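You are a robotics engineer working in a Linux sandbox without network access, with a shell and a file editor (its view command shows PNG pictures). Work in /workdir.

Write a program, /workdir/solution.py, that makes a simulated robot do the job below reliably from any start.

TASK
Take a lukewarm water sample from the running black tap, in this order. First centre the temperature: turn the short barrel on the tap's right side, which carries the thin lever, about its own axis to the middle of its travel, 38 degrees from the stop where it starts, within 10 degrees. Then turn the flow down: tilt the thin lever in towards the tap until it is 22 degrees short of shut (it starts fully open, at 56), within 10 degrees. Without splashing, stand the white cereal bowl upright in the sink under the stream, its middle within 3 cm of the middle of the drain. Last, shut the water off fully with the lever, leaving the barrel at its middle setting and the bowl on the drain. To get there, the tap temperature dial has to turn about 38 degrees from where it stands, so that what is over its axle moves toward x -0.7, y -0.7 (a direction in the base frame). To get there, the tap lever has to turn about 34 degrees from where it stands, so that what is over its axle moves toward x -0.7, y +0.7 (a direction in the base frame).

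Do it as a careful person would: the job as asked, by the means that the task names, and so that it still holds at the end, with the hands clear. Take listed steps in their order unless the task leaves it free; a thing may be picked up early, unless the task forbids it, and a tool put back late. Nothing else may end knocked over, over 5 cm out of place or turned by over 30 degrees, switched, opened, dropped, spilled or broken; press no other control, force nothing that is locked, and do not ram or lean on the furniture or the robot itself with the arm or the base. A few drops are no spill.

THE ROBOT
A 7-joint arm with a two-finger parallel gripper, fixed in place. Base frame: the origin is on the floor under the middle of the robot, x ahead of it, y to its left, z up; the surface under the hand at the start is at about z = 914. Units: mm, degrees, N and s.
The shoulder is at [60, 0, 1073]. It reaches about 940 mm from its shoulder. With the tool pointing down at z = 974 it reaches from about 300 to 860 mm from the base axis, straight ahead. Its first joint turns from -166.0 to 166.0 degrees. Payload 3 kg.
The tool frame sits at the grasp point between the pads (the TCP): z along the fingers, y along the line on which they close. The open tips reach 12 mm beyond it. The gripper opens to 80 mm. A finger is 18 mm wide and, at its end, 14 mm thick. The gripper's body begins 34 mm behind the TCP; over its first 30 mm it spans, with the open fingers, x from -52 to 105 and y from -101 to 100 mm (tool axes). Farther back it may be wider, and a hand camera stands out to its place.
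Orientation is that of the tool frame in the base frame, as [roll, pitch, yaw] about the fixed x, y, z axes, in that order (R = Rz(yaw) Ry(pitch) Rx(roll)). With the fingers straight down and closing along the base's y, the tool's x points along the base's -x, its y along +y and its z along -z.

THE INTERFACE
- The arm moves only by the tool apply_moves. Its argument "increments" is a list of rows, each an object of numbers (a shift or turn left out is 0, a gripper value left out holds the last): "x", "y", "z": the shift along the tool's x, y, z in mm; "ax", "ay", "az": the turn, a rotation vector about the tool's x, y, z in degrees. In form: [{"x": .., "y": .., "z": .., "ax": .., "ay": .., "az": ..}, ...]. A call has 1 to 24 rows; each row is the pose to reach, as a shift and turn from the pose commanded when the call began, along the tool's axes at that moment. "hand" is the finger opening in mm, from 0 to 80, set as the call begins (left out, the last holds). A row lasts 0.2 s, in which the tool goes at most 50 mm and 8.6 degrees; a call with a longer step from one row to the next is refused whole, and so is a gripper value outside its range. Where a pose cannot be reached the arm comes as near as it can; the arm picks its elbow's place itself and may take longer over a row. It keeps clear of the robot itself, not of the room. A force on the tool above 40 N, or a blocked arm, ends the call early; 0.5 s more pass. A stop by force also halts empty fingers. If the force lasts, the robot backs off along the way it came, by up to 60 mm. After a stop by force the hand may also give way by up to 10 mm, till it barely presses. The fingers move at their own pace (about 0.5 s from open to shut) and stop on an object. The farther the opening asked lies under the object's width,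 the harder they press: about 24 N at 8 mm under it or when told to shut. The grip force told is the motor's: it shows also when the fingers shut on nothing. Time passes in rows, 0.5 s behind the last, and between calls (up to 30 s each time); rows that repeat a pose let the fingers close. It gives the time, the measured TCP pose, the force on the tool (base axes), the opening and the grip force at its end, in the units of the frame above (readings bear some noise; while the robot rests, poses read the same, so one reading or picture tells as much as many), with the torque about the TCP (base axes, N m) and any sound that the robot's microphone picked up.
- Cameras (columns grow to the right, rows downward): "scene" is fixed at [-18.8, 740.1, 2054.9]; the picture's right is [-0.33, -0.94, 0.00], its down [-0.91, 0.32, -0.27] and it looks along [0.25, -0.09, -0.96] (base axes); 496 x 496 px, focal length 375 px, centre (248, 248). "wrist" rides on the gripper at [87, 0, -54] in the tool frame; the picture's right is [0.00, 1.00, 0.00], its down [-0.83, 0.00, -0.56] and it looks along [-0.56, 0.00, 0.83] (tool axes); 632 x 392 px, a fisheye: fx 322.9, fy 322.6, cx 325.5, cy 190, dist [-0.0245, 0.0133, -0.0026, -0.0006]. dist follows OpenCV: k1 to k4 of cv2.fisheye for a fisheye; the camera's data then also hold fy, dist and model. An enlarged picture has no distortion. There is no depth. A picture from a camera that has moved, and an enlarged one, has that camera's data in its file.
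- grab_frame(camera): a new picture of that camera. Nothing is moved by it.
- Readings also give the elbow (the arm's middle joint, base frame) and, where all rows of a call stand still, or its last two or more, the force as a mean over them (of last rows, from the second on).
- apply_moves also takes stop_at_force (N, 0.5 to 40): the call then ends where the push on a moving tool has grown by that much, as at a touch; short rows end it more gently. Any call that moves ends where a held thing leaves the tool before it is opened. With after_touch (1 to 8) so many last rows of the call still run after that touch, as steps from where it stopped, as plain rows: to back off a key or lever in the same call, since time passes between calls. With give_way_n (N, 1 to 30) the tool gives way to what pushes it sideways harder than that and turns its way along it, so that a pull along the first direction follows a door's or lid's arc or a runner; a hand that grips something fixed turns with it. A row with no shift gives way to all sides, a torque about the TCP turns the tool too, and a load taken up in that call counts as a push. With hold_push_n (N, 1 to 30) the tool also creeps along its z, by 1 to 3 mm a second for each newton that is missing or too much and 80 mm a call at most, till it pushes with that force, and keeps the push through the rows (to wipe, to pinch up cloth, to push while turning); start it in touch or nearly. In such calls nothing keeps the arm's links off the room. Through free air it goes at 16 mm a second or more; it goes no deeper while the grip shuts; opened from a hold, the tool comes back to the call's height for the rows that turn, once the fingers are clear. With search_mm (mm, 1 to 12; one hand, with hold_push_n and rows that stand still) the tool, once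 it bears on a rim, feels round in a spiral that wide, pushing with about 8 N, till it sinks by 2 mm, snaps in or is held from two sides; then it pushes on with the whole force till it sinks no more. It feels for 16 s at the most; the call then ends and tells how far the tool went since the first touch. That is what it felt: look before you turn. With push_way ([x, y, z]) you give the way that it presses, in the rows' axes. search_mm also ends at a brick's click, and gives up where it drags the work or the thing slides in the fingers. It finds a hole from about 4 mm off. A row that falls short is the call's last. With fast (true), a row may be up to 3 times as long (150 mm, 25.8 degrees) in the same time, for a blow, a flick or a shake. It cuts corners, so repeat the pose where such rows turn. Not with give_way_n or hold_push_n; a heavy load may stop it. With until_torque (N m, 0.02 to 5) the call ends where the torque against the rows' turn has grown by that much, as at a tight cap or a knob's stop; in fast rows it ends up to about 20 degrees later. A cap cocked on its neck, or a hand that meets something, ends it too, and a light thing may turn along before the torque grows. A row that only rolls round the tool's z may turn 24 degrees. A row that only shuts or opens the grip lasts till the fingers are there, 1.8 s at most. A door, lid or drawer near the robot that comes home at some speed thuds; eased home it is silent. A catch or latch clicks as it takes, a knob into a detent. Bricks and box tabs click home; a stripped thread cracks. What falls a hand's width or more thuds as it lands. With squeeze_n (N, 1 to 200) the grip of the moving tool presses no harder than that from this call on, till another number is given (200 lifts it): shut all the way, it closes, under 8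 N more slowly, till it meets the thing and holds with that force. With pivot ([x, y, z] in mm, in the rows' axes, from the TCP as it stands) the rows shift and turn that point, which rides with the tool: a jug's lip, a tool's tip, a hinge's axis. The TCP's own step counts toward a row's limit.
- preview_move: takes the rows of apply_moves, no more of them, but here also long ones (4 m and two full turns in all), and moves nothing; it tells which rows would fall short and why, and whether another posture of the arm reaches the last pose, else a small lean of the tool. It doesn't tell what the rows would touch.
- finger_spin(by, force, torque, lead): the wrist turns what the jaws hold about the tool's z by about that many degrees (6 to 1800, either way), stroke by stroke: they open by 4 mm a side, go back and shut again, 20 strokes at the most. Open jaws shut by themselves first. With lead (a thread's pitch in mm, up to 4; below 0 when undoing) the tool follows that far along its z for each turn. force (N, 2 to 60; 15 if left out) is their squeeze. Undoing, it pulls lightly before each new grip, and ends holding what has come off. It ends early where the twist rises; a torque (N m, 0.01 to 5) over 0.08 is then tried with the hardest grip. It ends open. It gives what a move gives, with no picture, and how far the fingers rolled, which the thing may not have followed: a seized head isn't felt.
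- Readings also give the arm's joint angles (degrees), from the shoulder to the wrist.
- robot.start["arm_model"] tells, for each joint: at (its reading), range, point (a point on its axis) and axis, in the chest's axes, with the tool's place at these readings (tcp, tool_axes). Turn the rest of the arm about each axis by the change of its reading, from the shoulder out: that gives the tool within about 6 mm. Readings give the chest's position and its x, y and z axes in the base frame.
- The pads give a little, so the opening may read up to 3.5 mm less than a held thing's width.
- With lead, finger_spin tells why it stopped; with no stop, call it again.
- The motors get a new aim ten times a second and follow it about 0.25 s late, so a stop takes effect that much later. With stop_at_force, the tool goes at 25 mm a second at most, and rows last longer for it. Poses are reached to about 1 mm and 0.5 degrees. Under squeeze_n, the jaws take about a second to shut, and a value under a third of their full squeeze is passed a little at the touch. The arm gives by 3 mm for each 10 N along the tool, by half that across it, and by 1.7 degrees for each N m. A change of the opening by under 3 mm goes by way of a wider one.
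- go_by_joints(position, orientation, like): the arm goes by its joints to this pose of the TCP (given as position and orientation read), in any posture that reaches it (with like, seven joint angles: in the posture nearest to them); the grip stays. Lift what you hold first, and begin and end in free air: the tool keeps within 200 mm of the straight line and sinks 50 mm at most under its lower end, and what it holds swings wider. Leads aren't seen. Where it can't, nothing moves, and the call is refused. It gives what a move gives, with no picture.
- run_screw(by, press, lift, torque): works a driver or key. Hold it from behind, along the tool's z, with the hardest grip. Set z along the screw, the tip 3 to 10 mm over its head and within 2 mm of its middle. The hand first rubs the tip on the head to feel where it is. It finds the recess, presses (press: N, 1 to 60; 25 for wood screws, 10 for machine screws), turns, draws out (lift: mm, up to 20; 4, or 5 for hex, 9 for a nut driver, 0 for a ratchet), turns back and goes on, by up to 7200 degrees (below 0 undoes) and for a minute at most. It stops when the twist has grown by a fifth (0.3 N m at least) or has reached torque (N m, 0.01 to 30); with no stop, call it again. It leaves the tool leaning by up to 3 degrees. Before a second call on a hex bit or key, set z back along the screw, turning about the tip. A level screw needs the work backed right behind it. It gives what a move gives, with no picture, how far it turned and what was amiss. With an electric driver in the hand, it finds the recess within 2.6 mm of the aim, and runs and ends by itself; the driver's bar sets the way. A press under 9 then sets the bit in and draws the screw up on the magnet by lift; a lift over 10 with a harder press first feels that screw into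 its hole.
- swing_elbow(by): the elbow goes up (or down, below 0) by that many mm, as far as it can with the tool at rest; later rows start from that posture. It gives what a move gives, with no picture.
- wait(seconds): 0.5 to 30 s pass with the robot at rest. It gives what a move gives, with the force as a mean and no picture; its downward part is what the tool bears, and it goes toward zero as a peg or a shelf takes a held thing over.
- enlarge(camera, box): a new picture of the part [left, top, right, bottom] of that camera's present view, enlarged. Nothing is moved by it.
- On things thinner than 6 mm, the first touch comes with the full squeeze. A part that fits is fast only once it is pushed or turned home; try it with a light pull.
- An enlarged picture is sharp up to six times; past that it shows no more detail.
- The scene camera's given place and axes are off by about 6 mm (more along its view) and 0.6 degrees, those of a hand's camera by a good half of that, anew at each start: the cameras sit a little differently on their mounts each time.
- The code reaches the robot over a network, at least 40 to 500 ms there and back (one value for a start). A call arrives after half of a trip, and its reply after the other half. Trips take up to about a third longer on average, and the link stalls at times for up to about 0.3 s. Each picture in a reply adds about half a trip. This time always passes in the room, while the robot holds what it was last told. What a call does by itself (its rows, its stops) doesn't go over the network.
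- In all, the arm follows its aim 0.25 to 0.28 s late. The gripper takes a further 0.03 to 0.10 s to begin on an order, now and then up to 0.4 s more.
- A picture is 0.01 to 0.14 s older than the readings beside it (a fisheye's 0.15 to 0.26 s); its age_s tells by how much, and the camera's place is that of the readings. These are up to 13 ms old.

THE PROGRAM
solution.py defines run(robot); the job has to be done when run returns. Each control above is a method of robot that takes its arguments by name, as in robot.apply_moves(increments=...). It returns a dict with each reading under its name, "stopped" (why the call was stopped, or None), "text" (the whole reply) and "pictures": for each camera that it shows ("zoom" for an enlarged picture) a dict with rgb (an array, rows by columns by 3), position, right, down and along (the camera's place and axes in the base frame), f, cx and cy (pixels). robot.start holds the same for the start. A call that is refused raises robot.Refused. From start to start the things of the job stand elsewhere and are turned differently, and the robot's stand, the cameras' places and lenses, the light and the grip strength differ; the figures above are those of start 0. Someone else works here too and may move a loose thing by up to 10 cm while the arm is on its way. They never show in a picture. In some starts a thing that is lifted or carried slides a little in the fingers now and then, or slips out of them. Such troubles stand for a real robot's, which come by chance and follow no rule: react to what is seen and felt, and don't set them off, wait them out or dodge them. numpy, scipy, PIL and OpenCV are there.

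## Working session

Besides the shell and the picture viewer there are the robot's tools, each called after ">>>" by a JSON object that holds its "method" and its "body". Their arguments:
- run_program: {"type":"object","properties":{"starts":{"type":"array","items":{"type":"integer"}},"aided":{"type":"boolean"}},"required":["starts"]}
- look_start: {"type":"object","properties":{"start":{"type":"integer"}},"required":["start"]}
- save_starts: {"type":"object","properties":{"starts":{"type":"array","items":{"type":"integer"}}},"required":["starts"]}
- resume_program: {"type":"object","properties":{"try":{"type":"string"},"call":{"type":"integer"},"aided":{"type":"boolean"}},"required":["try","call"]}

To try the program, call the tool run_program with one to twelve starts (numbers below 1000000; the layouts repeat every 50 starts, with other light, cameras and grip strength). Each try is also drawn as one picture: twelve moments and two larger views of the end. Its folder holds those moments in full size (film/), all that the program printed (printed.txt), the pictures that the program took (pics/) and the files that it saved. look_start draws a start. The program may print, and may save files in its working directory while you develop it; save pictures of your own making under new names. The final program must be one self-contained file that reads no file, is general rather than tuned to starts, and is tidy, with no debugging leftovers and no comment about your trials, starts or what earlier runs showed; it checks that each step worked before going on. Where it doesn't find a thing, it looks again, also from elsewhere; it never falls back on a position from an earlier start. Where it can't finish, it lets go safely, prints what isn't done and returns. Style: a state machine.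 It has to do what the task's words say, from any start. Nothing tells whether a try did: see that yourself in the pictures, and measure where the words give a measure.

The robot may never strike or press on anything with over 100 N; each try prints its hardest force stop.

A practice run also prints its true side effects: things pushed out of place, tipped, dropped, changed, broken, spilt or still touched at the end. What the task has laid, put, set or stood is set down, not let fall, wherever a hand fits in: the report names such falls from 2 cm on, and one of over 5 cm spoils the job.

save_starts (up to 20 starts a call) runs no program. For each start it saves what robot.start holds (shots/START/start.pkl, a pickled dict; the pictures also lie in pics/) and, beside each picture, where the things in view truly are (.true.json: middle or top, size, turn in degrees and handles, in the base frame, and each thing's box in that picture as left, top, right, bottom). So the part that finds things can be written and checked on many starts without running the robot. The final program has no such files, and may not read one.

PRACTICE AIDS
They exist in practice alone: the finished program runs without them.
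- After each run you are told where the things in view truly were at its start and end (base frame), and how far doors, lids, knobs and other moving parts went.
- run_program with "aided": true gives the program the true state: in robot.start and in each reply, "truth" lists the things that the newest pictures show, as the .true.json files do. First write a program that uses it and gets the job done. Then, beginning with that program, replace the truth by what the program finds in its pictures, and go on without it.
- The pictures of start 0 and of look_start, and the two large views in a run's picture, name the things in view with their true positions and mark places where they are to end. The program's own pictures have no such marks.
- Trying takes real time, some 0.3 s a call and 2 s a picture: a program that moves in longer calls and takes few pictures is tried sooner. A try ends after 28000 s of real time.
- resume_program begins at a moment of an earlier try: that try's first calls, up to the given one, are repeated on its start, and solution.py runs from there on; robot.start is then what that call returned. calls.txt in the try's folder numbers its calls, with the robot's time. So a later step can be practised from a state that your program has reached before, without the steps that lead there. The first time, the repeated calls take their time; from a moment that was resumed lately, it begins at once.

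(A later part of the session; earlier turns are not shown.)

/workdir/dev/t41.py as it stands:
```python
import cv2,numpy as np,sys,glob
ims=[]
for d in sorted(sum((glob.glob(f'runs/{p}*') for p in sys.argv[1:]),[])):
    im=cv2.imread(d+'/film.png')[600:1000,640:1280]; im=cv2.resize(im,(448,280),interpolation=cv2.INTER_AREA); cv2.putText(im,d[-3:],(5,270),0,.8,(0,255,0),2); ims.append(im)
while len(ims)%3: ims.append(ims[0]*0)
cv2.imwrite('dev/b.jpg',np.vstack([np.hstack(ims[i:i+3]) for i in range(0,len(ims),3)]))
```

View /workdir/dev/b.jpg

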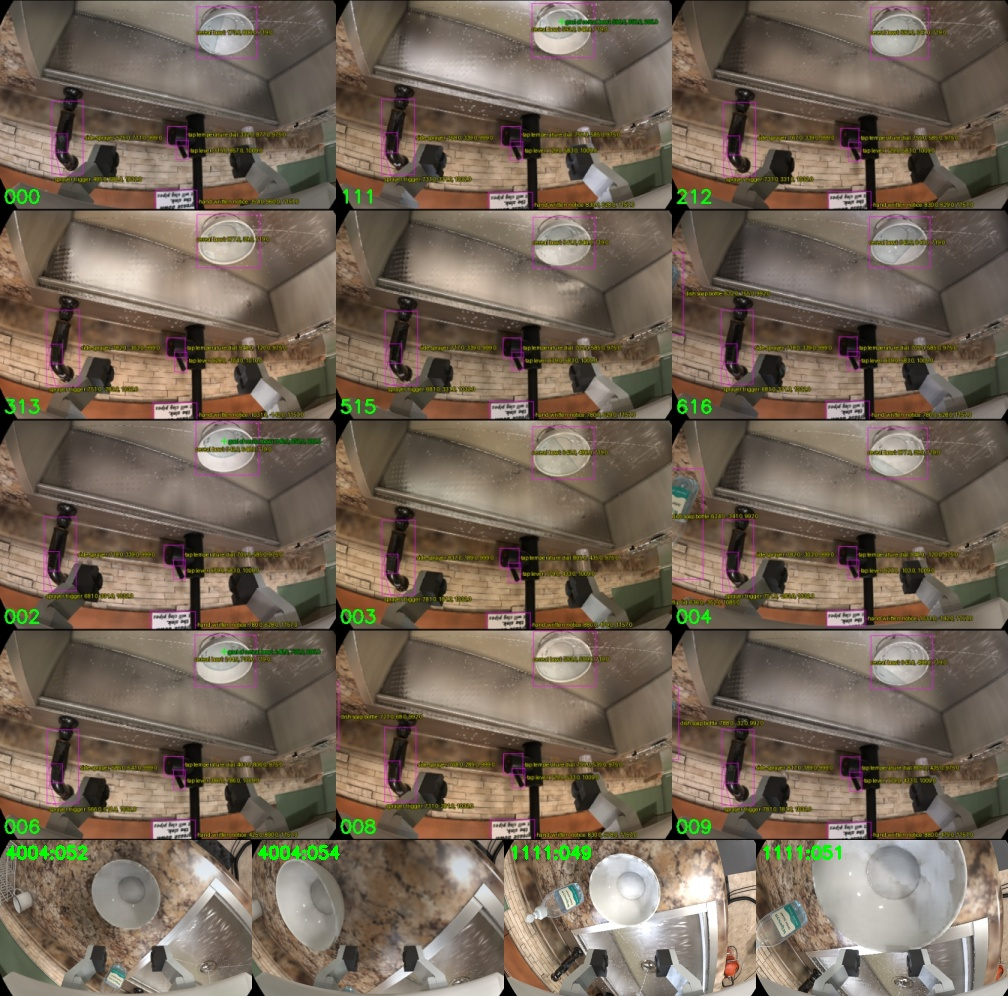

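>>> {"method": "run_program", "body": {"starts": [717,819,920,722,823,924,726,828,929,730,832,935]}}

```text
start 717: the program ran to its end; ended at 146 s after 70 calls; force stops 0; side effects: none; picture: runs/037_start717/film.png
truly, at the start (base frame, mm): tap temperature dial middle [332.0, 877.0, 975.0], turned to 0.0 degrees (shut 0.0, open 75.0); tap lever middle [354.0, 855.0, 1003.0], turned to 56.0 degrees (shut 0.0, open 56.0); cereal bowl middle [493.0, 248.0, 948.0], turned -35.0 degrees; sink top [99.0, 735.0, 695.0], turned -45.0 degrees; flip lid middle [574.0, 458.0, 1085.0], turned to 112.0 degrees (shut 0.0, open 125.0); dish soap bottle middle [562.0, 446.0, 992.0], turned -45.0 degrees; vase middle [666.0, 577.0, 1442.0], turned -49.0 degrees
truly, at the end (base frame, mm): tap temperature dial middle [332.0, 877.0, 975.0], turned to 37.4 degrees (shut 0.0, open 75.0); tap lever middle [315.0, 857.0, 1009.0], turned to 0.0 degrees (shut 0.0, open 56.0); cereal bowl middle [172.0, 806.0, 719.0], turned -50.0 degrees; sink top [99.0, 735.0, 695.0], turned -45.0 degrees; sprayer trigger middle [495.0, 680.0, 1032.0], slid to -0.0 (shut 0.0, open 5.0); side sprayer middle [515.0, 711.0, 999.0], turned -45.0 degrees; flip lid middle [574.0, 458.0, 1085.0], turned to 112.0 degrees (shut 0.0, open 125.0); dish soap bottle middle [562.0, 446.0, 992.0], turned -45.0 degrees; hand-written notice middle [354.0, 960.0, 1157.0], turned -45.0 degrees
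truly, parts that move: tap temperature dial turns from 0 (shut) to 75 (open) degrees: 0 at the start, 0 to 39.2 on the way, 37.4 at the end; tap lever turns from 0 (shut) to 56 (open) degrees: 56 at the start, -0 to 56 on the way, 0 at the end; flip lid turns from 0 (shut) to 125 (open) degrees: 112 at the start, 112 to 112 on the way, 112 at the end; sprayer trigger slides from 0 (shut) to 5 (open) mm: -0 at the start, -0 to -0 on the way, -0 at the end; soap pump slides from 0 (shut) to 14 (open) mm: -0 at the start, -0 to -0 on the way, -0 at the end; sash window slides from 0 (shut) to 380 (open) mm: -0 at the start, -0 to -0 on the way, -0 at the end
Step: find_sink
Step: measure_tap
Step: centre_dial
The lever is at 56.0 and the barrel at 0.3 degrees.
Step: centre_dial
The lever is at 56.7 and the barrel at 37.8 degrees.
Step: lower_flow
The lever is at 56.8 and the barrel at 37.9 degrees.
Step: lower_flow
The lever is at 20.9 and the barrel at 38.0 degrees.
Step: find_drain
Step: find_bowl
Step: reach_bowl
Step: pick_bowl
Step: carry_bowl
Step: set_bowl
Step: check_bowl
Step: judge_bowl
The bowl is 1 mm off the drain and leans 1 degrees.
Step: shut_off
The lever is at 0.3 and the barrel at 37.0 degrees.
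Done.

start 819: the program ran to its end; ended at 131 s after 69 calls; force stops 0; side effects: none; picture: runs/037_start819/film.png
truly, at the start (base frame, mm): tap temperature dial middle [755.0, 485.0, 975.0], turned to 0.0 degrees (shut 0.0, open 75.0); tap lever middle [755.0, 455.0, 1003.0], turned to 56.0 degrees (shut 0.0, open 56.0); cereal bowl middle [454.0, 72.0, 948.0], turned 9.0 degrees; sink top [490.0, 550.0, 695.0], turned -90.0 degrees; flip lid middle [616.0, 18.0, 1085.0], turned to 112.0 degrees (shut 0.0, open 125.0); dish soap bottle middle [600.0, 18.0, 992.0], turned -90.0 degrees; arrow card middle [735.0, -38.0, 1402.0], turned 180.0 degrees; vase middle [779.0, 37.0, 1442.0], turned -94.0 degrees; sprayer trigger middle [731.0, 231.0, 1032.0], slid to -0.0 (shut 0.0, open 5.0); side sprayer middle [767.0, 239.0, 999.0], turned -90.0 degrees
truly, at the end (base frame, mm): tap temperature dial middle [755.0, 485.0, 975.0], turned to 37.5 degrees (shut 0.0, open 75.0); tap lever middle [729.0, 483.0, 1009.0], turned to -0.0 degrees (shut 0.0, open 56.0); cereal bowl middle [592.0, 548.0, 719.0], turned 47.0 degrees; sink top [490.0, 550.0, 695.0], turned -90.0 degrees; sprayer trigger middle [731.0, 231.0, 1032.0], slid to -0.0 (shut 0.0, open 5.0); side sprayer middle [767.0, 239.0, 999.0], turned -90.0 degrees; flip lid middle [616.0, 18.0, 1085.0], turned to 112.0 degrees (shut 0.0, open 125.0); dish soap bottle middle [600.0, 18.0, 992.0], turned -90.0 degrees; hand-written notice middle [830.0, 529.0, 1157.0], turned -90.0 degrees
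truly, parts that move: tap temperature dial turns from 0 (shut) to 75 (open) degrees: 0 at the start, 0 to 39.4 on the way, 37.5 at the end; tap lever turns from 0 (shut) to 56 (open) degrees: 56 at the start, -0 to 56 on the way, -0 at the end; flip lid turns from 0 (shut) to 125 (open) degrees: 112 at the start, 112 to 112 on the way, 112 at the end; sprayer trigger slides from 0 (shut) to 5 (open) mm: -0 at the start, -0 to -0 on the way, -0 at the end; soap pump slides from 0 (shut) to 14 (open) mm: -0 at the start, -0 to -0 on the way, -0 at the end; sash window slides from 0 (shut) to 380 (open) mm: -0 at the start, -0 to -0 on the way, -0 at the end
Step: find_sink
Step: measure_tap
Step: centre_dial
The lever is at 55.7 and the barrel at 7.4 degrees.
Step: centre_dial
The lever is at 55.9 and the barrel at 39.6 degrees.
Step: lower_flow
The lever is at 55.8 and the barrel at 39.7 degrees.
Step: lower_flow
The lever is at 21.6 and the barrel at 38.0 degrees.
Step: find_drain
Step: find_bowl
Step: reach_bowl
Step: pick_bowl
Step: carry_bowl
Step: set_bowl
Step: check_bowl
Step: judge_bowl
The bowl is 1 mm off the drain and leans 1 degrees.
Step: shut_off
The lever is at -0.4 and the barrel at 37.3 degrees.
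Done.

start 920: the program ran to its end; ended at 142 s after 69 calls; force stops 0; side effects: none; picture: runs/037_start920/film.png
truly, at the start (base frame, mm): tap temperature dial middle [755.0, 485.0, 975.0], turned to 0.0 degrees (shut 0.0, open 75.0); tap lever middle [755.0, 455.0, 1003.0], turned to 56.0 degrees (shut 0.0, open 56.0); cereal bowl middle [491.0, 53.0, 948.0], turned -83.0 degrees; sink top [490.0, 550.0, 695.0], turned -90.0 degrees; sprayer trigger middle [731.0, 231.0, 1032.0], slid to -0.0 (shut 0.0, open 5.0); side sprayer middle [767.0, 239.0, 999.0], turned -90.0 degrees
truly, at the end (base frame, mm): tap temperature dial middle [755.0, 485.0, 975.0], turned to 37.8 degrees (shut 0.0, open 75.0); tap lever middle [729.0, 483.0, 1009.0], turned to 0.0 degrees (shut 0.0, open 56.0); cereal bowl middle [592.0, 548.0, 719.0], turned -59.0 degrees; sink top [490.0, 550.0, 695.0], turned -90.0 degrees; sprayer trigger middle [731.0, 231.0, 1032.0], slid to -0.0 (shut 0.0, open 5.0); side sprayer middle [767.0, 239.0, 999.0], turned -90.0 degrees; hand-written notice middle [830.0, 529.0, 1157.0], turned -90.0 degrees; dish soap bottle middle [682.0, -50.0, 992.0], turned -90.0 degrees
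truly, parts that move: tap temperature dial turns from 0 (shut) to 75 (open) degrees: 0 at the start, 0 to 40.7 on the way, 37.8 at the end; tap lever turns from 0 (shut) to 56 (open) degrees: 56 at the start, 0 to 56 on the way, 0 at the end; sprayer trigger slides from 0 (shut) to 5 (open) mm: -0 at the start, -0 to -0 on the way, -0 at the end; soap pump slides from 0 (shut) to 14 (open) mm: -0 at the start, -0 to -0 on the way, -0 at the end; sash window slides from 0 (shut) to 380 (open) mm: -0 at the start, -0 to -0 on the way, -0 at the end; flip lid turns from 0 (shut) to 125 (open) degrees: 112 at the start, 112 to 112 on the way, 112 at the end
Step: find_sink
Step: measure_tap
Step: centre_dial
The lever is at 55.6 and the barrel at 7.6 degrees.
Step: centre_dial
The lever is at 55.5 and the barrel at 39.6 degrees.
Step: lower_flow
The lever is at 55.8 and the barrel at 39.6 degrees.
Step: lower_flow
The lever is at 24.3 and the barrel at 38.6 degrees.
Step: find_drain
Step: find_bowl
Step: reach_bowl
Step: pick_bowl
Step: carry_bowl
Step: set_bowl
Step: check_bowl
Step: judge_bowl
The bowl is 2 mm off the drain and leans 2 degrees.
Step: shut_off
The lever is at -0.2 and the barrel at 37.7 degrees.
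Done.

start 722: the program ran to its end; ended at 162 s after 70 calls; force stops 0; side effects: none; picture: runs/037_start722/film.png
truly, at the start (base frame, mm): tap temperature dial middle [805.0, 435.0, 975.0], turned to 0.0 degrees (shut 0.0, open 75.0); tap lever middle [805.0, 405.0, 1003.0], turned to 56.0 degrees (shut 0.0, open 56.0); cereal bowl middle [449.0, -50.0, 948.0], turned -82.0 degrees; sink top [540.0, 500.0, 695.0], turned -90.0 degrees; arrow card middle [785.0, -88.0, 1402.0], turned 180.0 degrees; flip lid middle [817.0, -32.0, 1085.0], turned to 112.0 degrees (shut 0.0, open 125.0); dish soap bottle middle [801.0, -32.0, 992.0], turned -90.0 degrees
truly, at the end (base frame, mm): tap temperature dial middle [805.0, 435.0, 975.0], turned to 38.1 degrees (shut 0.0, open 75.0); tap lever middle [779.0, 433.0, 1009.0], turned to -0.0 degrees (shut 0.0, open 56.0); cereal bowl middle [642.0, 497.0, 719.0], turned -32.0 degrees; sink top [540.0, 500.0, 695.0], turned -90.0 degrees; sprayer trigger middle [781.0, 181.0, 1032.0], slid to -0.0 (shut 0.0, open 5.0); side sprayer middle [818.0, 189.0, 999.0], turned -90.0 degrees; hand-written notice middle [880.0, 478.0, 1157.0], turned -90.0 degrees; dish soap bottle middle [801.0, -32.0, 992.0], turned -90.0 degrees; flip lid middle [817.0, -32.0, 1085.0], turned to 112.0 degrees (shut 0.0, open 125.0)
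truly, parts that move: tap temperature dial turns from 0 (shut) to 75 (open) degrees: 0 at the start, 0 to 39.5 on the way, 38.1 at the end; tap lever turns from 0 (shut) to 56 (open) degrees: 56 at the start, -0 to 56 on the way, -0 at the end; flip lid turns from 0 (shut) to 125 (open) degrees: 112 at the start, 112 to 112 on the way, 112 at the end; sprayer trigger slides from 0 (shut) to 5 (open) mm: -0 at the start, -0 to -0 on the way, -0 at the end; soap pump slides from 0 (shut) to 14 (open) mm: -0 at the start, -0 to -0 on the way, -0 at the end; sash window slides from 0 (shut) to 380 (open) mm: -0 at the start, -0 to -0 on the way, -0 at the end
Step: find_sink
Step: measure_tap
Step: centre_dial
The lever is at 55.7 and the barrel at 6.0 degrees.
Step: centre_dial
The lever is at 55.6 and the barrel at 39.5 degrees.
Step: lower_flow
The lever is at 55.6 and the barrel at 39.5 degrees.
Step: lower_flow
The lever is at 22.5 and the barrel at 38.1 degrees.
Step: find_drain
Step: find_bowl
Step: reach_bowl
Step: pick_bowl
Step: carry_bowl
Step: set_bowl
Step: check_bowl
Step: judge_bowl
The bowl is 1 mm off the drain and leans 3 degrees.
Step: shut_off
The lever is at -0.5 and the barrel at 37.6 degrees.
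Done.

start 823: the program ran to its end; ended at 175 s after 80 calls; force stops 0; side effects: none; picture: runs/037_start823/film.png
truly, at the start (base frame, mm): tap temperature dial middle [805.0, 435.0, 975.0], turned to 0.0 degrees (shut 0.0, open 75.0); tap lever middle [805.0, 405.0, 1003.0], turned to 56.0 degrees (shut 0.0, open 56.0); cereal bowl middle [424.0, -145.0, 948.0], turned -81.0 degrees; sink top [540.0, 500.0, 695.0], turned -90.0 degrees; sprayer trigger middle [781.0, 181.0, 1032.0], slid to -0.0 (shut 0.0, open 5.0); side sprayer middle [817.0, 189.0, 999.0], turned -90.0 degrees; flip lid middle [716.0, -32.0, 1085.0], turned to 112.0 degrees (shut 0.0, open 125.0)
truly, at the end (base frame, mm): tap temperature dial middle [805.0, 435.0, 975.0], turned to 37.2 degrees (shut 0.0, open 75.0); tap lever middle [779.0, 433.0, 1009.0], turned to -0.0 degrees (shut 0.0, open 56.0); cereal bowl middle [643.0, 497.0, 719.0], turned -15.0 degrees; sink top [540.0, 500.0, 695.0], turned -90.0 degrees; sprayer trigger middle [781.0, 181.0, 1032.0], slid to -0.0 (shut 0.0, open 5.0); side sprayer middle [817.0, 189.0, 999.0], turned -90.0 degrees; dish soap bottle middle [700.0, -32.0, 992.0], turned -90.0 degrees; hand-written notice middle [880.0, 479.0, 1157.0], turned -90.0 degrees
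truly, parts that move: tap temperature dial turns from 0 (shut) to 75 (open) degrees: 0 at the start, 0 to 37.7 on the way, 37.2 at the end; tap lever turns from 0 (shut) to 56 (open) degrees: 56 at the start, -0 to 56 on the way, -0 at the end; sprayer trigger slides from 0 (shut) to 5 (open) mm: -0 at the start, -0 to -0 on the way, -0 at the end; flip lid turns from 0 (shut) to 125 (open) degrees: 112 at the start, 112 to 112 on the way, 112 at the end; soap pump slides from 0 (shut) to 14 (open) mm: -0 at the start, -0 to -0 on the way, -0 at the end; sash window slides from 0 (shut) to 380 (open) mm: -0 at the start, -0 to -0 on the way, -0 at the end
Step: find_sink
Step: measure_tap
Step: centre_dial
The lever is at 55.7 and the barrel at -1.1 degrees.
Step: centre_dial
The lever is at 55.1 and the barrel at 30.7 degrees.
Step: centre_dial
The lever is at 55.5 and the barrel at 36.3 degrees.
Step: lower_flow
The lever is at 55.6 and the barrel at 36.1 degrees.
Step: lower_flow
The lever is at 21.1 and the barrel at 36.9 degrees.
Step: find_drain
Step: find_bowl
Step: reach_bowl
Step: pick_bowl
Step: carry_bowl
Step: set_bowl
Step: check_bowl
Step: judge_bowl
The bowl is 2 mm off the drain and leans 4 degrees.
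Step: shut_off
The lever is at 0.3 and the barrel at 37.3 degrees.
Done.

start 924: the program ran to its end; ended at 144 s after 72 calls; force stops 0; side effects: none; picture: runs/037_start924/film.png
truly, at the start (base frame, mm): tap temperature dial middle [705.0, 585.0, 975.0], turned to 0.0 degrees (shut 0.0, open 75.0); tap lever middle [705.0, 555.0, 1003.0], turned to 56.0 degrees (shut 0.0, open 56.0); cereal bowl middle [430.0, 106.0, 948.0], turned 3.0 degrees; sink top [440.0, 650.0, 695.0], turned -90.0 degrees; arrow card middle [685.0, 62.0, 1402.0], turned 180.0 degrees; flip lid middle [714.0, 118.0, 1085.0], turned to 112.0 degrees (shut 0.0, open 125.0); dish soap bottle middle [698.0, 118.0, 992.0], turned -90.0 degrees; vase middle [729.0, 137.0, 1442.0], turned -94.0 degrees; sprayer trigger middle [681.0, 331.0, 1032.0], slid to -0.0 (shut 0.0, open 5.0); side sprayer middle [717.0, 339.0, 999.0], turned -90.0 degrees
truly, at the end (base frame, mm): tap temperature dial middle [705.0, 585.0, 975.0], turned to 37.1 degrees (shut 0.0, open 75.0); tap lever middle [679.0, 583.0, 1009.0], turned to 0.0 degrees (shut 0.0, open 56.0); cereal bowl middle [543.0, 649.0, 719.0], turned 44.0 degrees; sink top [440.0, 650.0, 695.0], turned -90.0 degrees; sprayer trigger middle [681.0, 331.0, 1032.0], slid to -0.0 (shut 0.0, open 5.0); side sprayer middle [717.0, 339.0, 999.0], turned -90.0 degrees; hand-written notice middle [780.0, 629.0, 1157.0], turned -90.0 degrees; dish soap bottle middle [698.0, 118.0, 992.0], turned -90.0 degrees; flip lid middle [714.0, 118.0, 1085.0], turned to 112.0 degrees (shut 0.0, open 125.0)
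truly, parts that move: tap temperature dial turns from 0 (shut) to 75 (open) degrees: 0 at the start, 0 to 38.7 on the way, 37.1 at the end; tap lever turns from 0 (shut) to 56 (open) degrees: 56 at the start, -0 to 56 on the way, 0 at the end; flip lid turns from 0 (shut) to 125 (open) degrees: 112 at the start, 112 to 112 on the way, 112 at the end; sprayer trigger slides from 0 (shut) to 5 (open) mm: -0 at the start, -0 to -0 on the way, -0 at the end; soap pump slides from 0 (shut) to 14 (open) mm: -0 at the start, -0 to -0 on the way, -0 at the end; sash window slides from 0 (shut) to 380 (open) mm: -0 at the start, -0 to -0 on the way, -0 at the end
Step: find_sink
Step: measure_tap
Step: centre_dial
The lever is at 55.9 and the barrel at 1.3 degrees.
Step: centre_dial
The lever is at 56.8 and the barrel at 37.1 degrees.
Step: lower_flow
The lever is at 56.8 and the barrel at 37.2 degrees.
Step: lower_flow
The lever is at 20.7 and the barrel at 37.8 degrees.
Step: find_drain
Step: find_bowl
Step: reach_bowl
Step: pick_bowl
Step: carry_bowl
Step: set_bowl
Step: check_bowl
Step: judge_bowl
The bowl is 2 mm off the drain and leans 5 degrees.
Step: shut_off
The lever is at 0.3 and the barrel at 36.6 degrees.
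Done.

start 726: the program ran to its end; ended at 151 s after 70 calls; force stops 0; side effects: none; picture: runs/037_start726/film.png
truly, at the start (base frame, mm): tap temperature dial middle [805.0, 435.0, 975.0], turned to 0.0 degrees (shut 0.0, open 75.0); tap lever middle [805.0, 405.0, 1003.0], turned to 56.0 degrees (shut 0.0, open 56.0); cereal bowl middle [475.0, -206.0, 948.0], turned 170.0 degrees; sink top [540.0, 500.0, 695.0], turned -90.0 degrees; sprayer trigger middle [781.0, 181.0, 1032.0], slid to -0.0 (shut 0.0, open 5.0); flip lid middle [748.0, 0.0, 1085.0], turned to 112.0 degrees (shut 0.0, open 125.0)
truly, at the end (base frame, mm): tap temperature dial middle [805.0, 435.0, 975.0], turned to 37.7 degrees (shut 0.0, open 75.0); tap lever middle [779.0, 433.0, 1009.0], turned to 0.0 degrees (shut 0.0, open 56.0); cereal bowl middle [642.0, 498.0, 719.0], turned -157.0 degrees; sink top [540.0, 500.0, 695.0], turned -90.0 degrees; sprayer trigger middle [781.0, 181.0, 1032.0], slid to -0.0 (shut 0.0, open 5.0); side sprayer middle [818.0, 189.0, 999.0], turned -90.0 degrees; flip lid middle [748.0, 0.0, 1085.0], turned to 112.0 degrees (shut 0.0, open 125.0); dish soap bottle middle [732.0, 0.0, 992.0], turned -90.0 degrees; hand-written notice middle [880.0, 478.0, 1157.0], turned -90.0 degrees
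truly, parts that move: tap temperature dial turns from 0 (shut) to 75 (open) degrees: 0 at the start, 0 to 39.7 on the way, 37.7 at the end; tap lever turns from 0 (shut) to 56 (open) degrees: 56 at the start, 0 to 56 on the way, 0 at the end; sprayer trigger slides from 0 (shut) to 5 (open) mm: -0 at the start, -0 to -0 on the way, -0 at the end; flip lid turns from 0 (shut) to 125 (open) degrees: 112 at the start, 112 to 112 on the way, 112 at the end; soap pump slides from 0 (shut) to 14 (open) mm: -0 at the start, -0 to -0 on the way, -0 at the end; sash window slides from 0 (shut) to 380 (open) mm: -0 at the start, -0 to -0 on the way, -0 at the end
Step: find_sink
Step: measure_tap
Step: centre_dial
The lever is at 55.8 and the barrel at 4.9 degrees.
Step: centre_dial
The lever is at 56.1 and the barrel at 39.0 degrees.
Step: lower_flow
The lever is at 56.1 and the barrel at 39.1 degrees.
Step: lower_flow
The lever is at 23.9 and the barrel at 38.2 degrees.
Step: find_drain
Step: find_bowl
Step: reach_bowl
Step: pick_bowl
Step: carry_bowl
Step: set_bowl
Step: check_bowl
Step: judge_bowl
The bowl is 1 mm off the drain and leans 1 degrees.
Step: shut_off
The lever is at 0.2 and the barrel at 38.0 degrees.
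Done.

start 828: the program ran to its end; ended at 146 s after 71 calls; force stops 0; side effects: none; picture: runs/037_start828/film.png
truly, at the start (base frame, mm): tap temperature dial middle [755.0, 535.0, 975.0], turned to 0.0 degrees (shut 0.0, open 75.0); tap lever middle [755.0, 505.0, 1003.0], turned to 56.0 degrees (shut 0.0, open 56.0); cereal bowl middle [481.0, 57.0, 948.0], turned -10.0 degrees; sink top [490.0, 600.0, 695.0], turned -90.0 degrees
truly, at the end (base frame, mm): tap temperature dial middle [755.0, 535.0, 975.0], turned to 37.1 degrees (shut 0.0, open 75.0); tap lever middle [729.0, 533.0, 1009.0], turned to 0.0 degrees (shut 0.0, open 56.0); cereal bowl middle [593.0, 598.0, 719.0], turned 13.0 degrees; sink top [490.0, 600.0, 695.0], turned -90.0 degrees; sprayer trigger middle [731.0, 281.0, 1032.0], slid to -0.0 (shut 0.0, open 5.0); side sprayer middle [768.0, 289.0, 999.0], turned -90.0 degrees; hand-written notice middle [830.0, 578.0, 1157.0], turned -90.0 degrees
truly, parts that move: tap temperature dial turns from 0 (shut) to 75 (open) degrees: 0 at the start, 0 to 37.6 on the way, 37.1 at the end; tap lever turns from 0 (shut) to 56 (open) degrees: 56 at the start, -0 to 56 on the way, 0 at the end; sprayer trigger slides from 0 (shut) to 5 (open) mm: -0 at the start, -0 to -0 on the way, -0 at the end; soap pump slides from 0 (shut) to 14 (open) mm: -0 at the start, -0 to -0 on the way, -0 at the end; sash window slides from 0 (shut) to 380 (open) mm: -0 at the start, -0 to -0 on the way, -0 at the end; flip lid turns from 0 (shut) to 125 (open) degrees: 112 at the start, 112 to 112 on the way, 112 at the end
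Step: find_sink
Step: measure_tap
Step: centre_dial
The lever is at 55.7 and the barrel at 6.3 degrees.
Step: centre_dial
The lever is at 56.5 and the barrel at 35.5 degrees.
Step: lower_flow
The lever is at 56.5 and the barrel at 35.5 degrees.
Step: lower_flow
The lever is at 21.2 and the barrel at 36.6 degrees.
Step: find_drain
Step: find_bowl
Step: reach_bowl
Step: pick_bowl
Step: carry_bowl
Step: set_bowl
Step: check_bowl
Step: judge_bowl
The bowl is 0 mm off the drain and leans 3 degrees.
Step: shut_off
The lever is at 0.1 and the barrel at 36.7 degrees.
Done.

start 929: the program ran to its end; ended at 172 s after 81 calls; force stops 0; side effects: none; picture: runs/037_start929/film.png
truly, at the start (base frame, mm): tap temperature dial middle [948.0, -120.0, 975.0], turned to 0.0 degrees (shut 0.0, open 75.0); tap lever middle [926.0, -142.0, 1003.0], turned to 56.0 degrees (shut 0.0, open 56.0); cereal bowl middle [400.0, -268.0, 948.0], turned 148.0 degrees; sink top [806.0, 113.0, 695.0], turned -135.0 degrees; flip lid middle [517.0, -350.0, 1085.0], turned to 112.0 degrees (shut 0.0, open 125.0); dish soap bottle middle [506.0, -339.0, 992.0], turned -135.0 degrees; arrow card middle [564.0, -476.0, 1402.0], turned 135.0 degrees
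truly, at the end (base frame, mm): tap temperature dial middle [948.0, -120.0, 975.0], turned to 37.1 degrees (shut 0.0, open 75.0); tap lever middle [928.0, -103.0, 1009.0], turned to -0.0 degrees (shut 0.0, open 56.0); cereal bowl middle [876.0, 39.0, 719.0], turned -148.0 degrees; sink top [806.0, 113.0, 695.0], turned -135.0 degrees; sprayer trigger middle [751.0, -283.0, 1032.0], slid to -0.0 (shut 0.0, open 5.0); side sprayer middle [782.0, -303.0, 999.0], turned -135.0 degrees; flip lid middle [517.0, -350.0, 1085.0], turned to 112.0 degrees (shut 0.0, open 125.0); dish soap bottle middle [506.0, -339.0, 992.0], turned -135.0 degrees; hand-written notice middle [1031.0, -142.0, 1157.0], turned -135.0 degrees
truly, parts that move: tap temperature dial turns from 0 (shut) to 75 (open) degrees: 0 at the start, 0 to 38.1 on the way, 37.1 at the end; tap lever turns from 0 (shut) to 56 (open) degrees: 56 at the start, -0 to 56 on the way, -0 at the end; flip lid turns from 0 (shut) to 125 (open) degrees: 112 at the start, 112 to 112 on the way, 112 at the end; sprayer trigger slides from 0 (shut) to 5 (open) mm: -0 at the start, -0 to -0 on the way, -0 at the end; soap pump slides from 0 (shut) to 14 (open) mm: -0 at the start, -0 to -0 on the way, -0 at the end; sash window slides from 0 (shut) to 380 (open) mm: -0 at the start, -0 to -0 on the way, -0 at the end
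Step: find_sink
Step: measure_tap
Step: centre_dial
The lever is at 55.4 and the barrel at 6.0 degrees.
Step: centre_dial
The lever is at 56.0 and the barrel at 37.3 degrees.
Step: lower_flow
The lever is at 56.0 and the barrel at 37.0 degrees.
Step: lower_flow
The lever is at 21.0 and the barrel at 37.8 degrees.
Step: find_drain
Step: find_bowl
Step: reach_bowl
Step: pick_bowl
Step: reach_bowl
Step: find_bowl
Step: reach_bowl
Step: pick_bowl
Step: carry_bowl
Step: set_bowl
Step: check_bowl
Step: judge_bowl
The bowl is 1 mm off the drain and leans 1 degrees.
Step: shut_off
The lever is at -0.4 and the barrel at 36.5 degrees.
Done.

start 730: the program ran to its end; ended at 169 s after 72 calls; force stops 0; side effects: none; picture: runs/037_start730/film.png
truly, at the start (base frame, mm): tap temperature dial middle [705.0, 585.0, 975.0], turned to 0.0 degrees (shut 0.0, open 75.0); tap lever middle [705.0, 555.0, 1003.0], turned to 56.0 degrees (shut 0.0, open 56.0); cereal bowl middle [486.0, 88.0, 948.0], turned 12.0 degrees; sink top [440.0, 650.0, 695.0], turned -90.0 degrees; flip lid middle [648.0, 150.0, 1085.0], turned to 112.0 degrees (shut 0.0, open 125.0); arrow card middle [685.0, 62.0, 1402.0], turned 180.0 degrees; dish soap bottle middle [632.0, 150.0, 992.0], turned -90.0 degrees; vase middle [729.0, 137.0, 1442.0], turned -94.0 degrees
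truly, at the end (base frame, mm): tap temperature dial middle [705.0, 585.0, 975.0], turned to 38.0 degrees (shut 0.0, open 75.0); tap lever middle [679.0, 583.0, 1009.0], turned to 0.0 degrees (shut 0.0, open 56.0); cereal bowl middle [542.0, 648.0, 719.0], turned 31.0 degrees; sink top [440.0, 650.0, 695.0], turned -90.0 degrees; sprayer trigger middle [681.0, 331.0, 1032.0], slid to -0.0 (shut 0.0, open 5.0); side sprayer middle [718.0, 339.0, 999.0], turned -90.0 degrees; flip lid middle [648.0, 150.0, 1085.0], turned to 112.0 degrees (shut 0.0, open 125.0); dish soap bottle middle [632.0, 150.0, 992.0], turned -90.0 degrees; hand-written notice middle [780.0, 628.0, 1157.0], turned -90.0 degrees
truly, parts that move: tap temperature dial turns from 0 (shut) to 75 (open) degrees: 0 at the start, 0 to 42.2 on the way, 38 at the end; tap lever turns from 0 (shut) to 56 (open) degrees: 56 at the start, -0 to 56 on the way, 0 at the end; flip lid turns from 0 (shut) to 125 (open) degrees: 112 at the start, 112 to 112 on the way, 112 at the end; sprayer trigger slides from 0 (shut) to 5 (open) mm: -0 at the start, -0 to -0 on the way, -0 at the end; soap pump slides from 0 (shut) to 14 (open) mm: -0 at the start, -0 to -0 on the way, -0 at the end; sash window slides from 0 (shut) to 380 (open) mm: -0 at the start, -0 to -0 on the way, -0 at the end
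Step: find_sink
Step: measure_tap
Step: centre_dial
The lever is at 55.8 and the barrel at 6.5 degrees.
Step: centre_dial
The lever is at 55.7 and the barrel at 40.4 degrees.
Step: lower_flow
The lever is at 55.7 and the barrel at 40.4 degrees.
Step: lower_flow
The lever is at 22.7 and the barrel at 38.6 degrees.
Step: find_drain
Step: find_bowl
Step: reach_bowl
Step: pick_bowl
Step: carry_bowl
Step: set_bowl
Step: check_bowl
Step: judge_bowl
The bowl is 1 mm off the drain and leans 1 degrees.
Step: shut_off
The lever is at -0.2 and the barrel at 37.7 degrees.
Done.

start 832: the program ran to its end; ended at 148 s after 71 calls; force stops 0; side effects: none; picture: runs/037_start832/film.png
truly, at the start (base frame, mm): tap temperature dial middle [755.0, 485.0, 975.0], turned to 0.0 degrees (shut 0.0, open 75.0); tap lever middle [755.0, 455.0, 1003.0], turned to 56.0 degrees (shut 0.0, open 56.0); cereal bowl middle [520.0, 54.0, 948.0], turned -4.0 degrees; sink top [490.0, 550.0, 695.0], turned -90.0 degrees; flip lid middle [666.0, 18.0, 1085.0], turned to 112.0 degrees (shut 0.0, open 125.0); dish soap bottle middle [650.0, 18.0, 992.0], turned -90.0 degrees; sprayer trigger middle [731.0, 231.0, 1032.0], slid to -0.0 (shut 0.0, open 5.0); vase middle [779.0, 37.0, 1442.0], turned -94.0 degrees; side sprayer middle [767.0, 239.0, 999.0], turned -90.0 degrees
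truly, at the end (base frame, mm): tap temperature dial middle [755.0, 485.0, 975.0], turned to 37.4 degrees (shut 0.0, open 75.0); tap lever middle [729.0, 483.0, 1009.0], turned to -0.0 degrees (shut 0.0, open 56.0); cereal bowl middle [593.0, 548.0, 719.0], turned 8.0 degrees; sink top [490.0, 550.0, 695.0], turned -90.0 degrees; sprayer trigger middle [731.0, 231.0, 1032.0], slid to -0.0 (shut 0.0, open 5.0); side sprayer middle [767.0, 239.0, 999.0], turned -90.0 degrees; flip lid middle [666.0, 18.0, 1085.0], turned to 112.0 degrees (shut 0.0, open 125.0); dish soap bottle middle [650.0, 18.0, 992.0], turned -90.0 degrees; hand-written notice middle [830.0, 529.0, 1157.0], turned -90.0 degrees
truly, parts that move: tap temperature dial turns from 0 (shut) to 75 (open) degrees: 0 at the start, 0 to 41.2 on the way, 37.4 at the end; tap lever turns from 0 (shut) to 56 (open) degrees: 56 at the start, -0 to 56 on the way, -0 at the end; flip lid turns from 0 (shut) to 125 (open) degrees: 112 at the start, 112 to 112 on the way, 112 at the end; sprayer trigger slides from 0 (shut) to 5 (open) mm: -0 at the start, -0 to -0 on the way, -0 at the end; soap pump slides from 0 (shut) to 14 (open) mm: -0 at the start, -0 to -0 on the way, -0 at the end; sash window slides from 0 (shut) to 380 (open) mm: -0 at the start, -0 to -0 on the way, -0 at the end
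Step: find_sink
Step: measure_tap
Step: centre_dial
The lever is at 55.2 and the barrel at 7.4 degrees.
Step: centre_dial
The lever is at 55.4 and the barrel at 40.1 degrees.
Step: lower_flow
The lever is at 55.4 and the barrel at 40.1 degrees.
Step: lower_flow
The lever is at 21.2 and the barrel at 38.5 degrees.
Step: find_drain
Step: find_bowl
Step: reach_bowl
Step: pick_bowl
Step: carry_bowl
Step: set_bowl
Step: check_bowl
Step: judge_bowl
The bowl is 0 mm off the drain and leans 2 degrees.
Step: shut_off
The lever is at -0.2 and the barrel at 37.3 degrees.
Done.

start 935: the program ran to its end; ended at 165 s after 71 calls; force stops 0; side effects: none; picture: runs/037_start935/film.png
truly, at the start (base frame, mm): tap temperature dial middle [755.0, 535.0, 975.0], turned to 0.0 degrees (shut 0.0, open 75.0); tap lever middle [755.0, 505.0, 1003.0], turned to 56.0 degrees (shut 0.0, open 56.0); cereal bowl middle [336.0, 96.0, 948.0], turned -89.0 degrees; sink top [490.0, 600.0, 695.0], turned -90.0 degrees
truly, at the end (base frame, mm): tap temperature dial middle [755.0, 535.0, 975.0], turned to 37.7 degrees (shut 0.0, open 75.0); tap lever middle [729.0, 533.0, 1009.0], turned to 0.0 degrees (shut 0.0, open 56.0); cereal bowl middle [593.0, 598.0, 719.0], turned -12.0 degrees; sink top [490.0, 600.0, 695.0], turned -90.0 degrees; sprayer trigger middle [731.0, 281.0, 1032.0], slid to -0.0 (shut 0.0, open 5.0); side sprayer middle [768.0, 289.0, 999.0], turned -90.0 degrees; flip lid middle [627.0, 68.0, 1085.0], turned to 112.0 degrees (shut 0.0, open 125.0); dish soap bottle middle [611.0, 68.0, 992.0], turned -90.0 degrees; hand-written notice middle [830.0, 578.0, 1157.0], turned -90.0 degrees
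truly, parts that move: tap temperature dial turns from 0 (shut) to 75 (open) degrees: 0 at the start, 0 to 39.5 on the way, 37.7 at the end; tap lever turns from 0 (shut) to 56 (open) degrees: 56 at the start, -0 to 56 on the way, 0 at the end; flip lid turns from 0 (shut) to 125 (open) degrees: 112 at the start, 112 to 112 on the way, 112 at the end; sprayer trigger slides from 0 (shut) to 5 (open) mm: -0 at the start, -0 to -0 on the way, -0 at the end; soap pump slides from 0 (shut) to 14 (open) mm: -0 at the start, -0 to -0 on the way, -0 at the end; sash window slides from 0 (shut) to 380 (open) mm: -0 at the start, -0 to -0 on the way, -0 at the end
Step: find_sink
Step: measure_tap
Step: centre_dial
The lever is at 55.9 and the barrel at 6.4 degrees.
Step: centre_dial
The lever is at 56.2 and the barrel at 38.9 degrees.
Step: lower_flow
The lever is at 56.1 and the barrel at 38.9 degrees.
Step: lower_flow
The lever is at 21.7 and the barrel at 38.4 degrees.
Step: find_drain
Step: find_bowl
Step: reach_bowl
Step: pick_bowl
Step: carry_bowl
Step: set_bowl
Step: check_bowl
Step: judge_bowl
The bowl is 1 mm off the drain and leans 2 degrees.
Step: shut_off
The lever is at -0.3 and the barrel at 37.1 degrees.
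Done.
```

```bash
cd /workdir && python3 dev/t41.py 037 && python3 - <<'E'
import cv2,numpy as np,glob
top=cv2.resize(cv2.imread('dev/b.jpg'),(1008,840),interpolation=cv2.INTER_AREA); r=[]
fs=sorted(glob.glob('runs/037_start929/pics/*.png')); print([f.split('/')[-1][:-4] for f in fs])
k=[i for i,f in enumerate(fs) if 'scene' in f][2]
for f in [f for f in fs[k:] if 'wrist' in f][:6]:
    im=cv2.resize(cv2.imread(f),(336,208),interpolation=cv2.INTER_AREA); cv2.putText(im,f'929:{f[-13:-10]}',(5,18),0,.55,(0,255,0),2); r.append(im)
cv2.imwrite('dev/b.jpg',np.vstack([top,np.hstack(r[:3]),np.hstack(r[3:])]))
E
cmp solution.py dev/final_v2.py && cmp solution.py runs/037_start935/solution.py && echo "solution.py is the tested file"; grep -n "open(\|pickle\|truth\|debug" solution.py; awk 'length>120' solution.py | wc -l; python3 -m pyflakes solution.py 2>/dev/null
```

```text
['000_scene', '000_wrist', '001_scene', '005_wrist', '006_wrist', '009_wrist', '011_wrist', '014_wrist', '028_wrist', '031_wrist', '045_wrist', '048_wrist', '049_scene', '053_wrist', '055_wrist', '058_wrist', '059_scene', '063_wrist', '065_wrist', '068_wrist', '074_wrist', '078_wrist', '089_wrist', '104_wrist']
solution.py is the tested file
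0
```

View /workdir/dev/b.jpg

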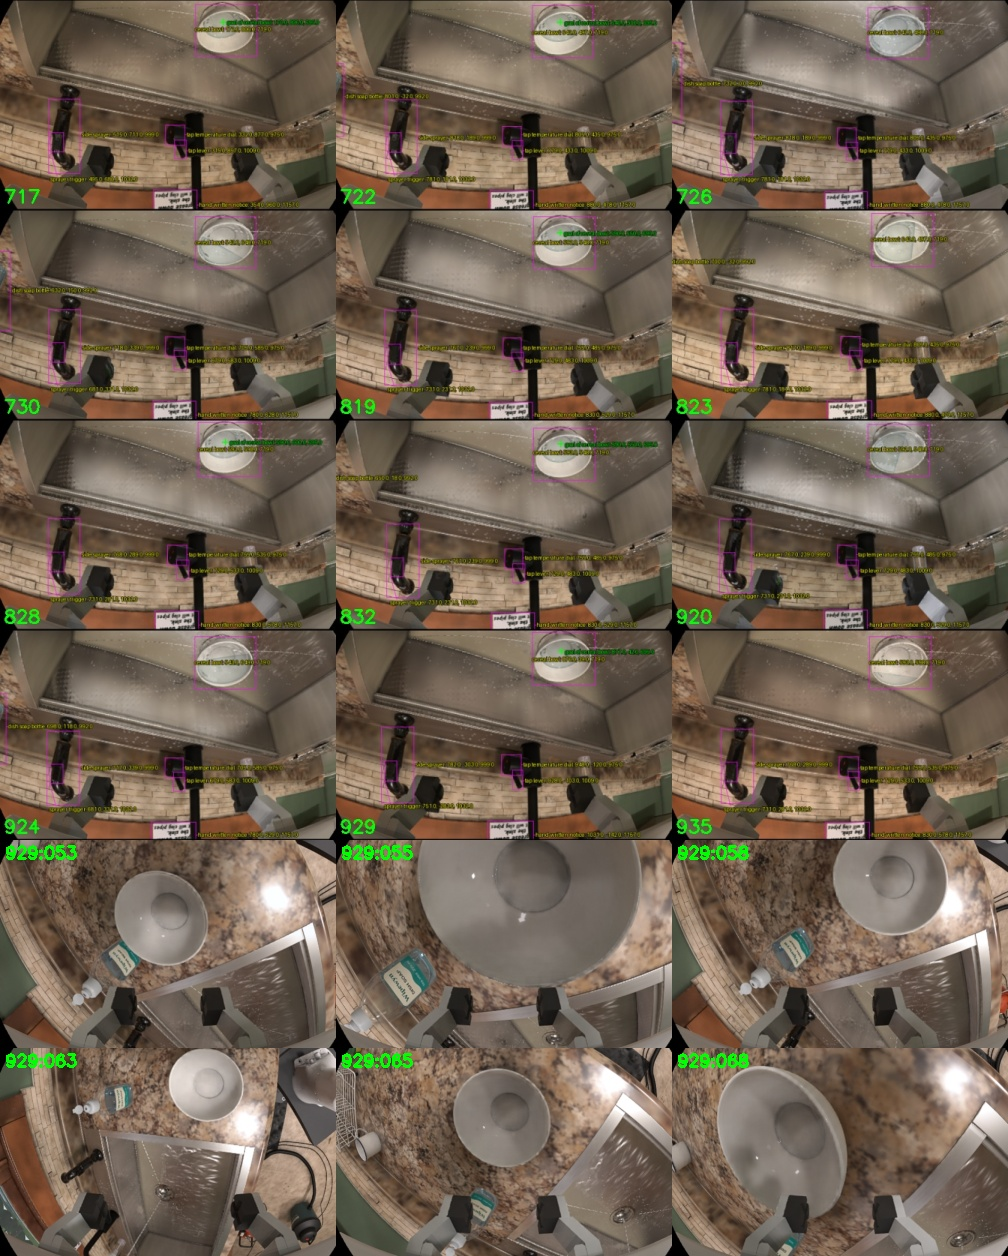

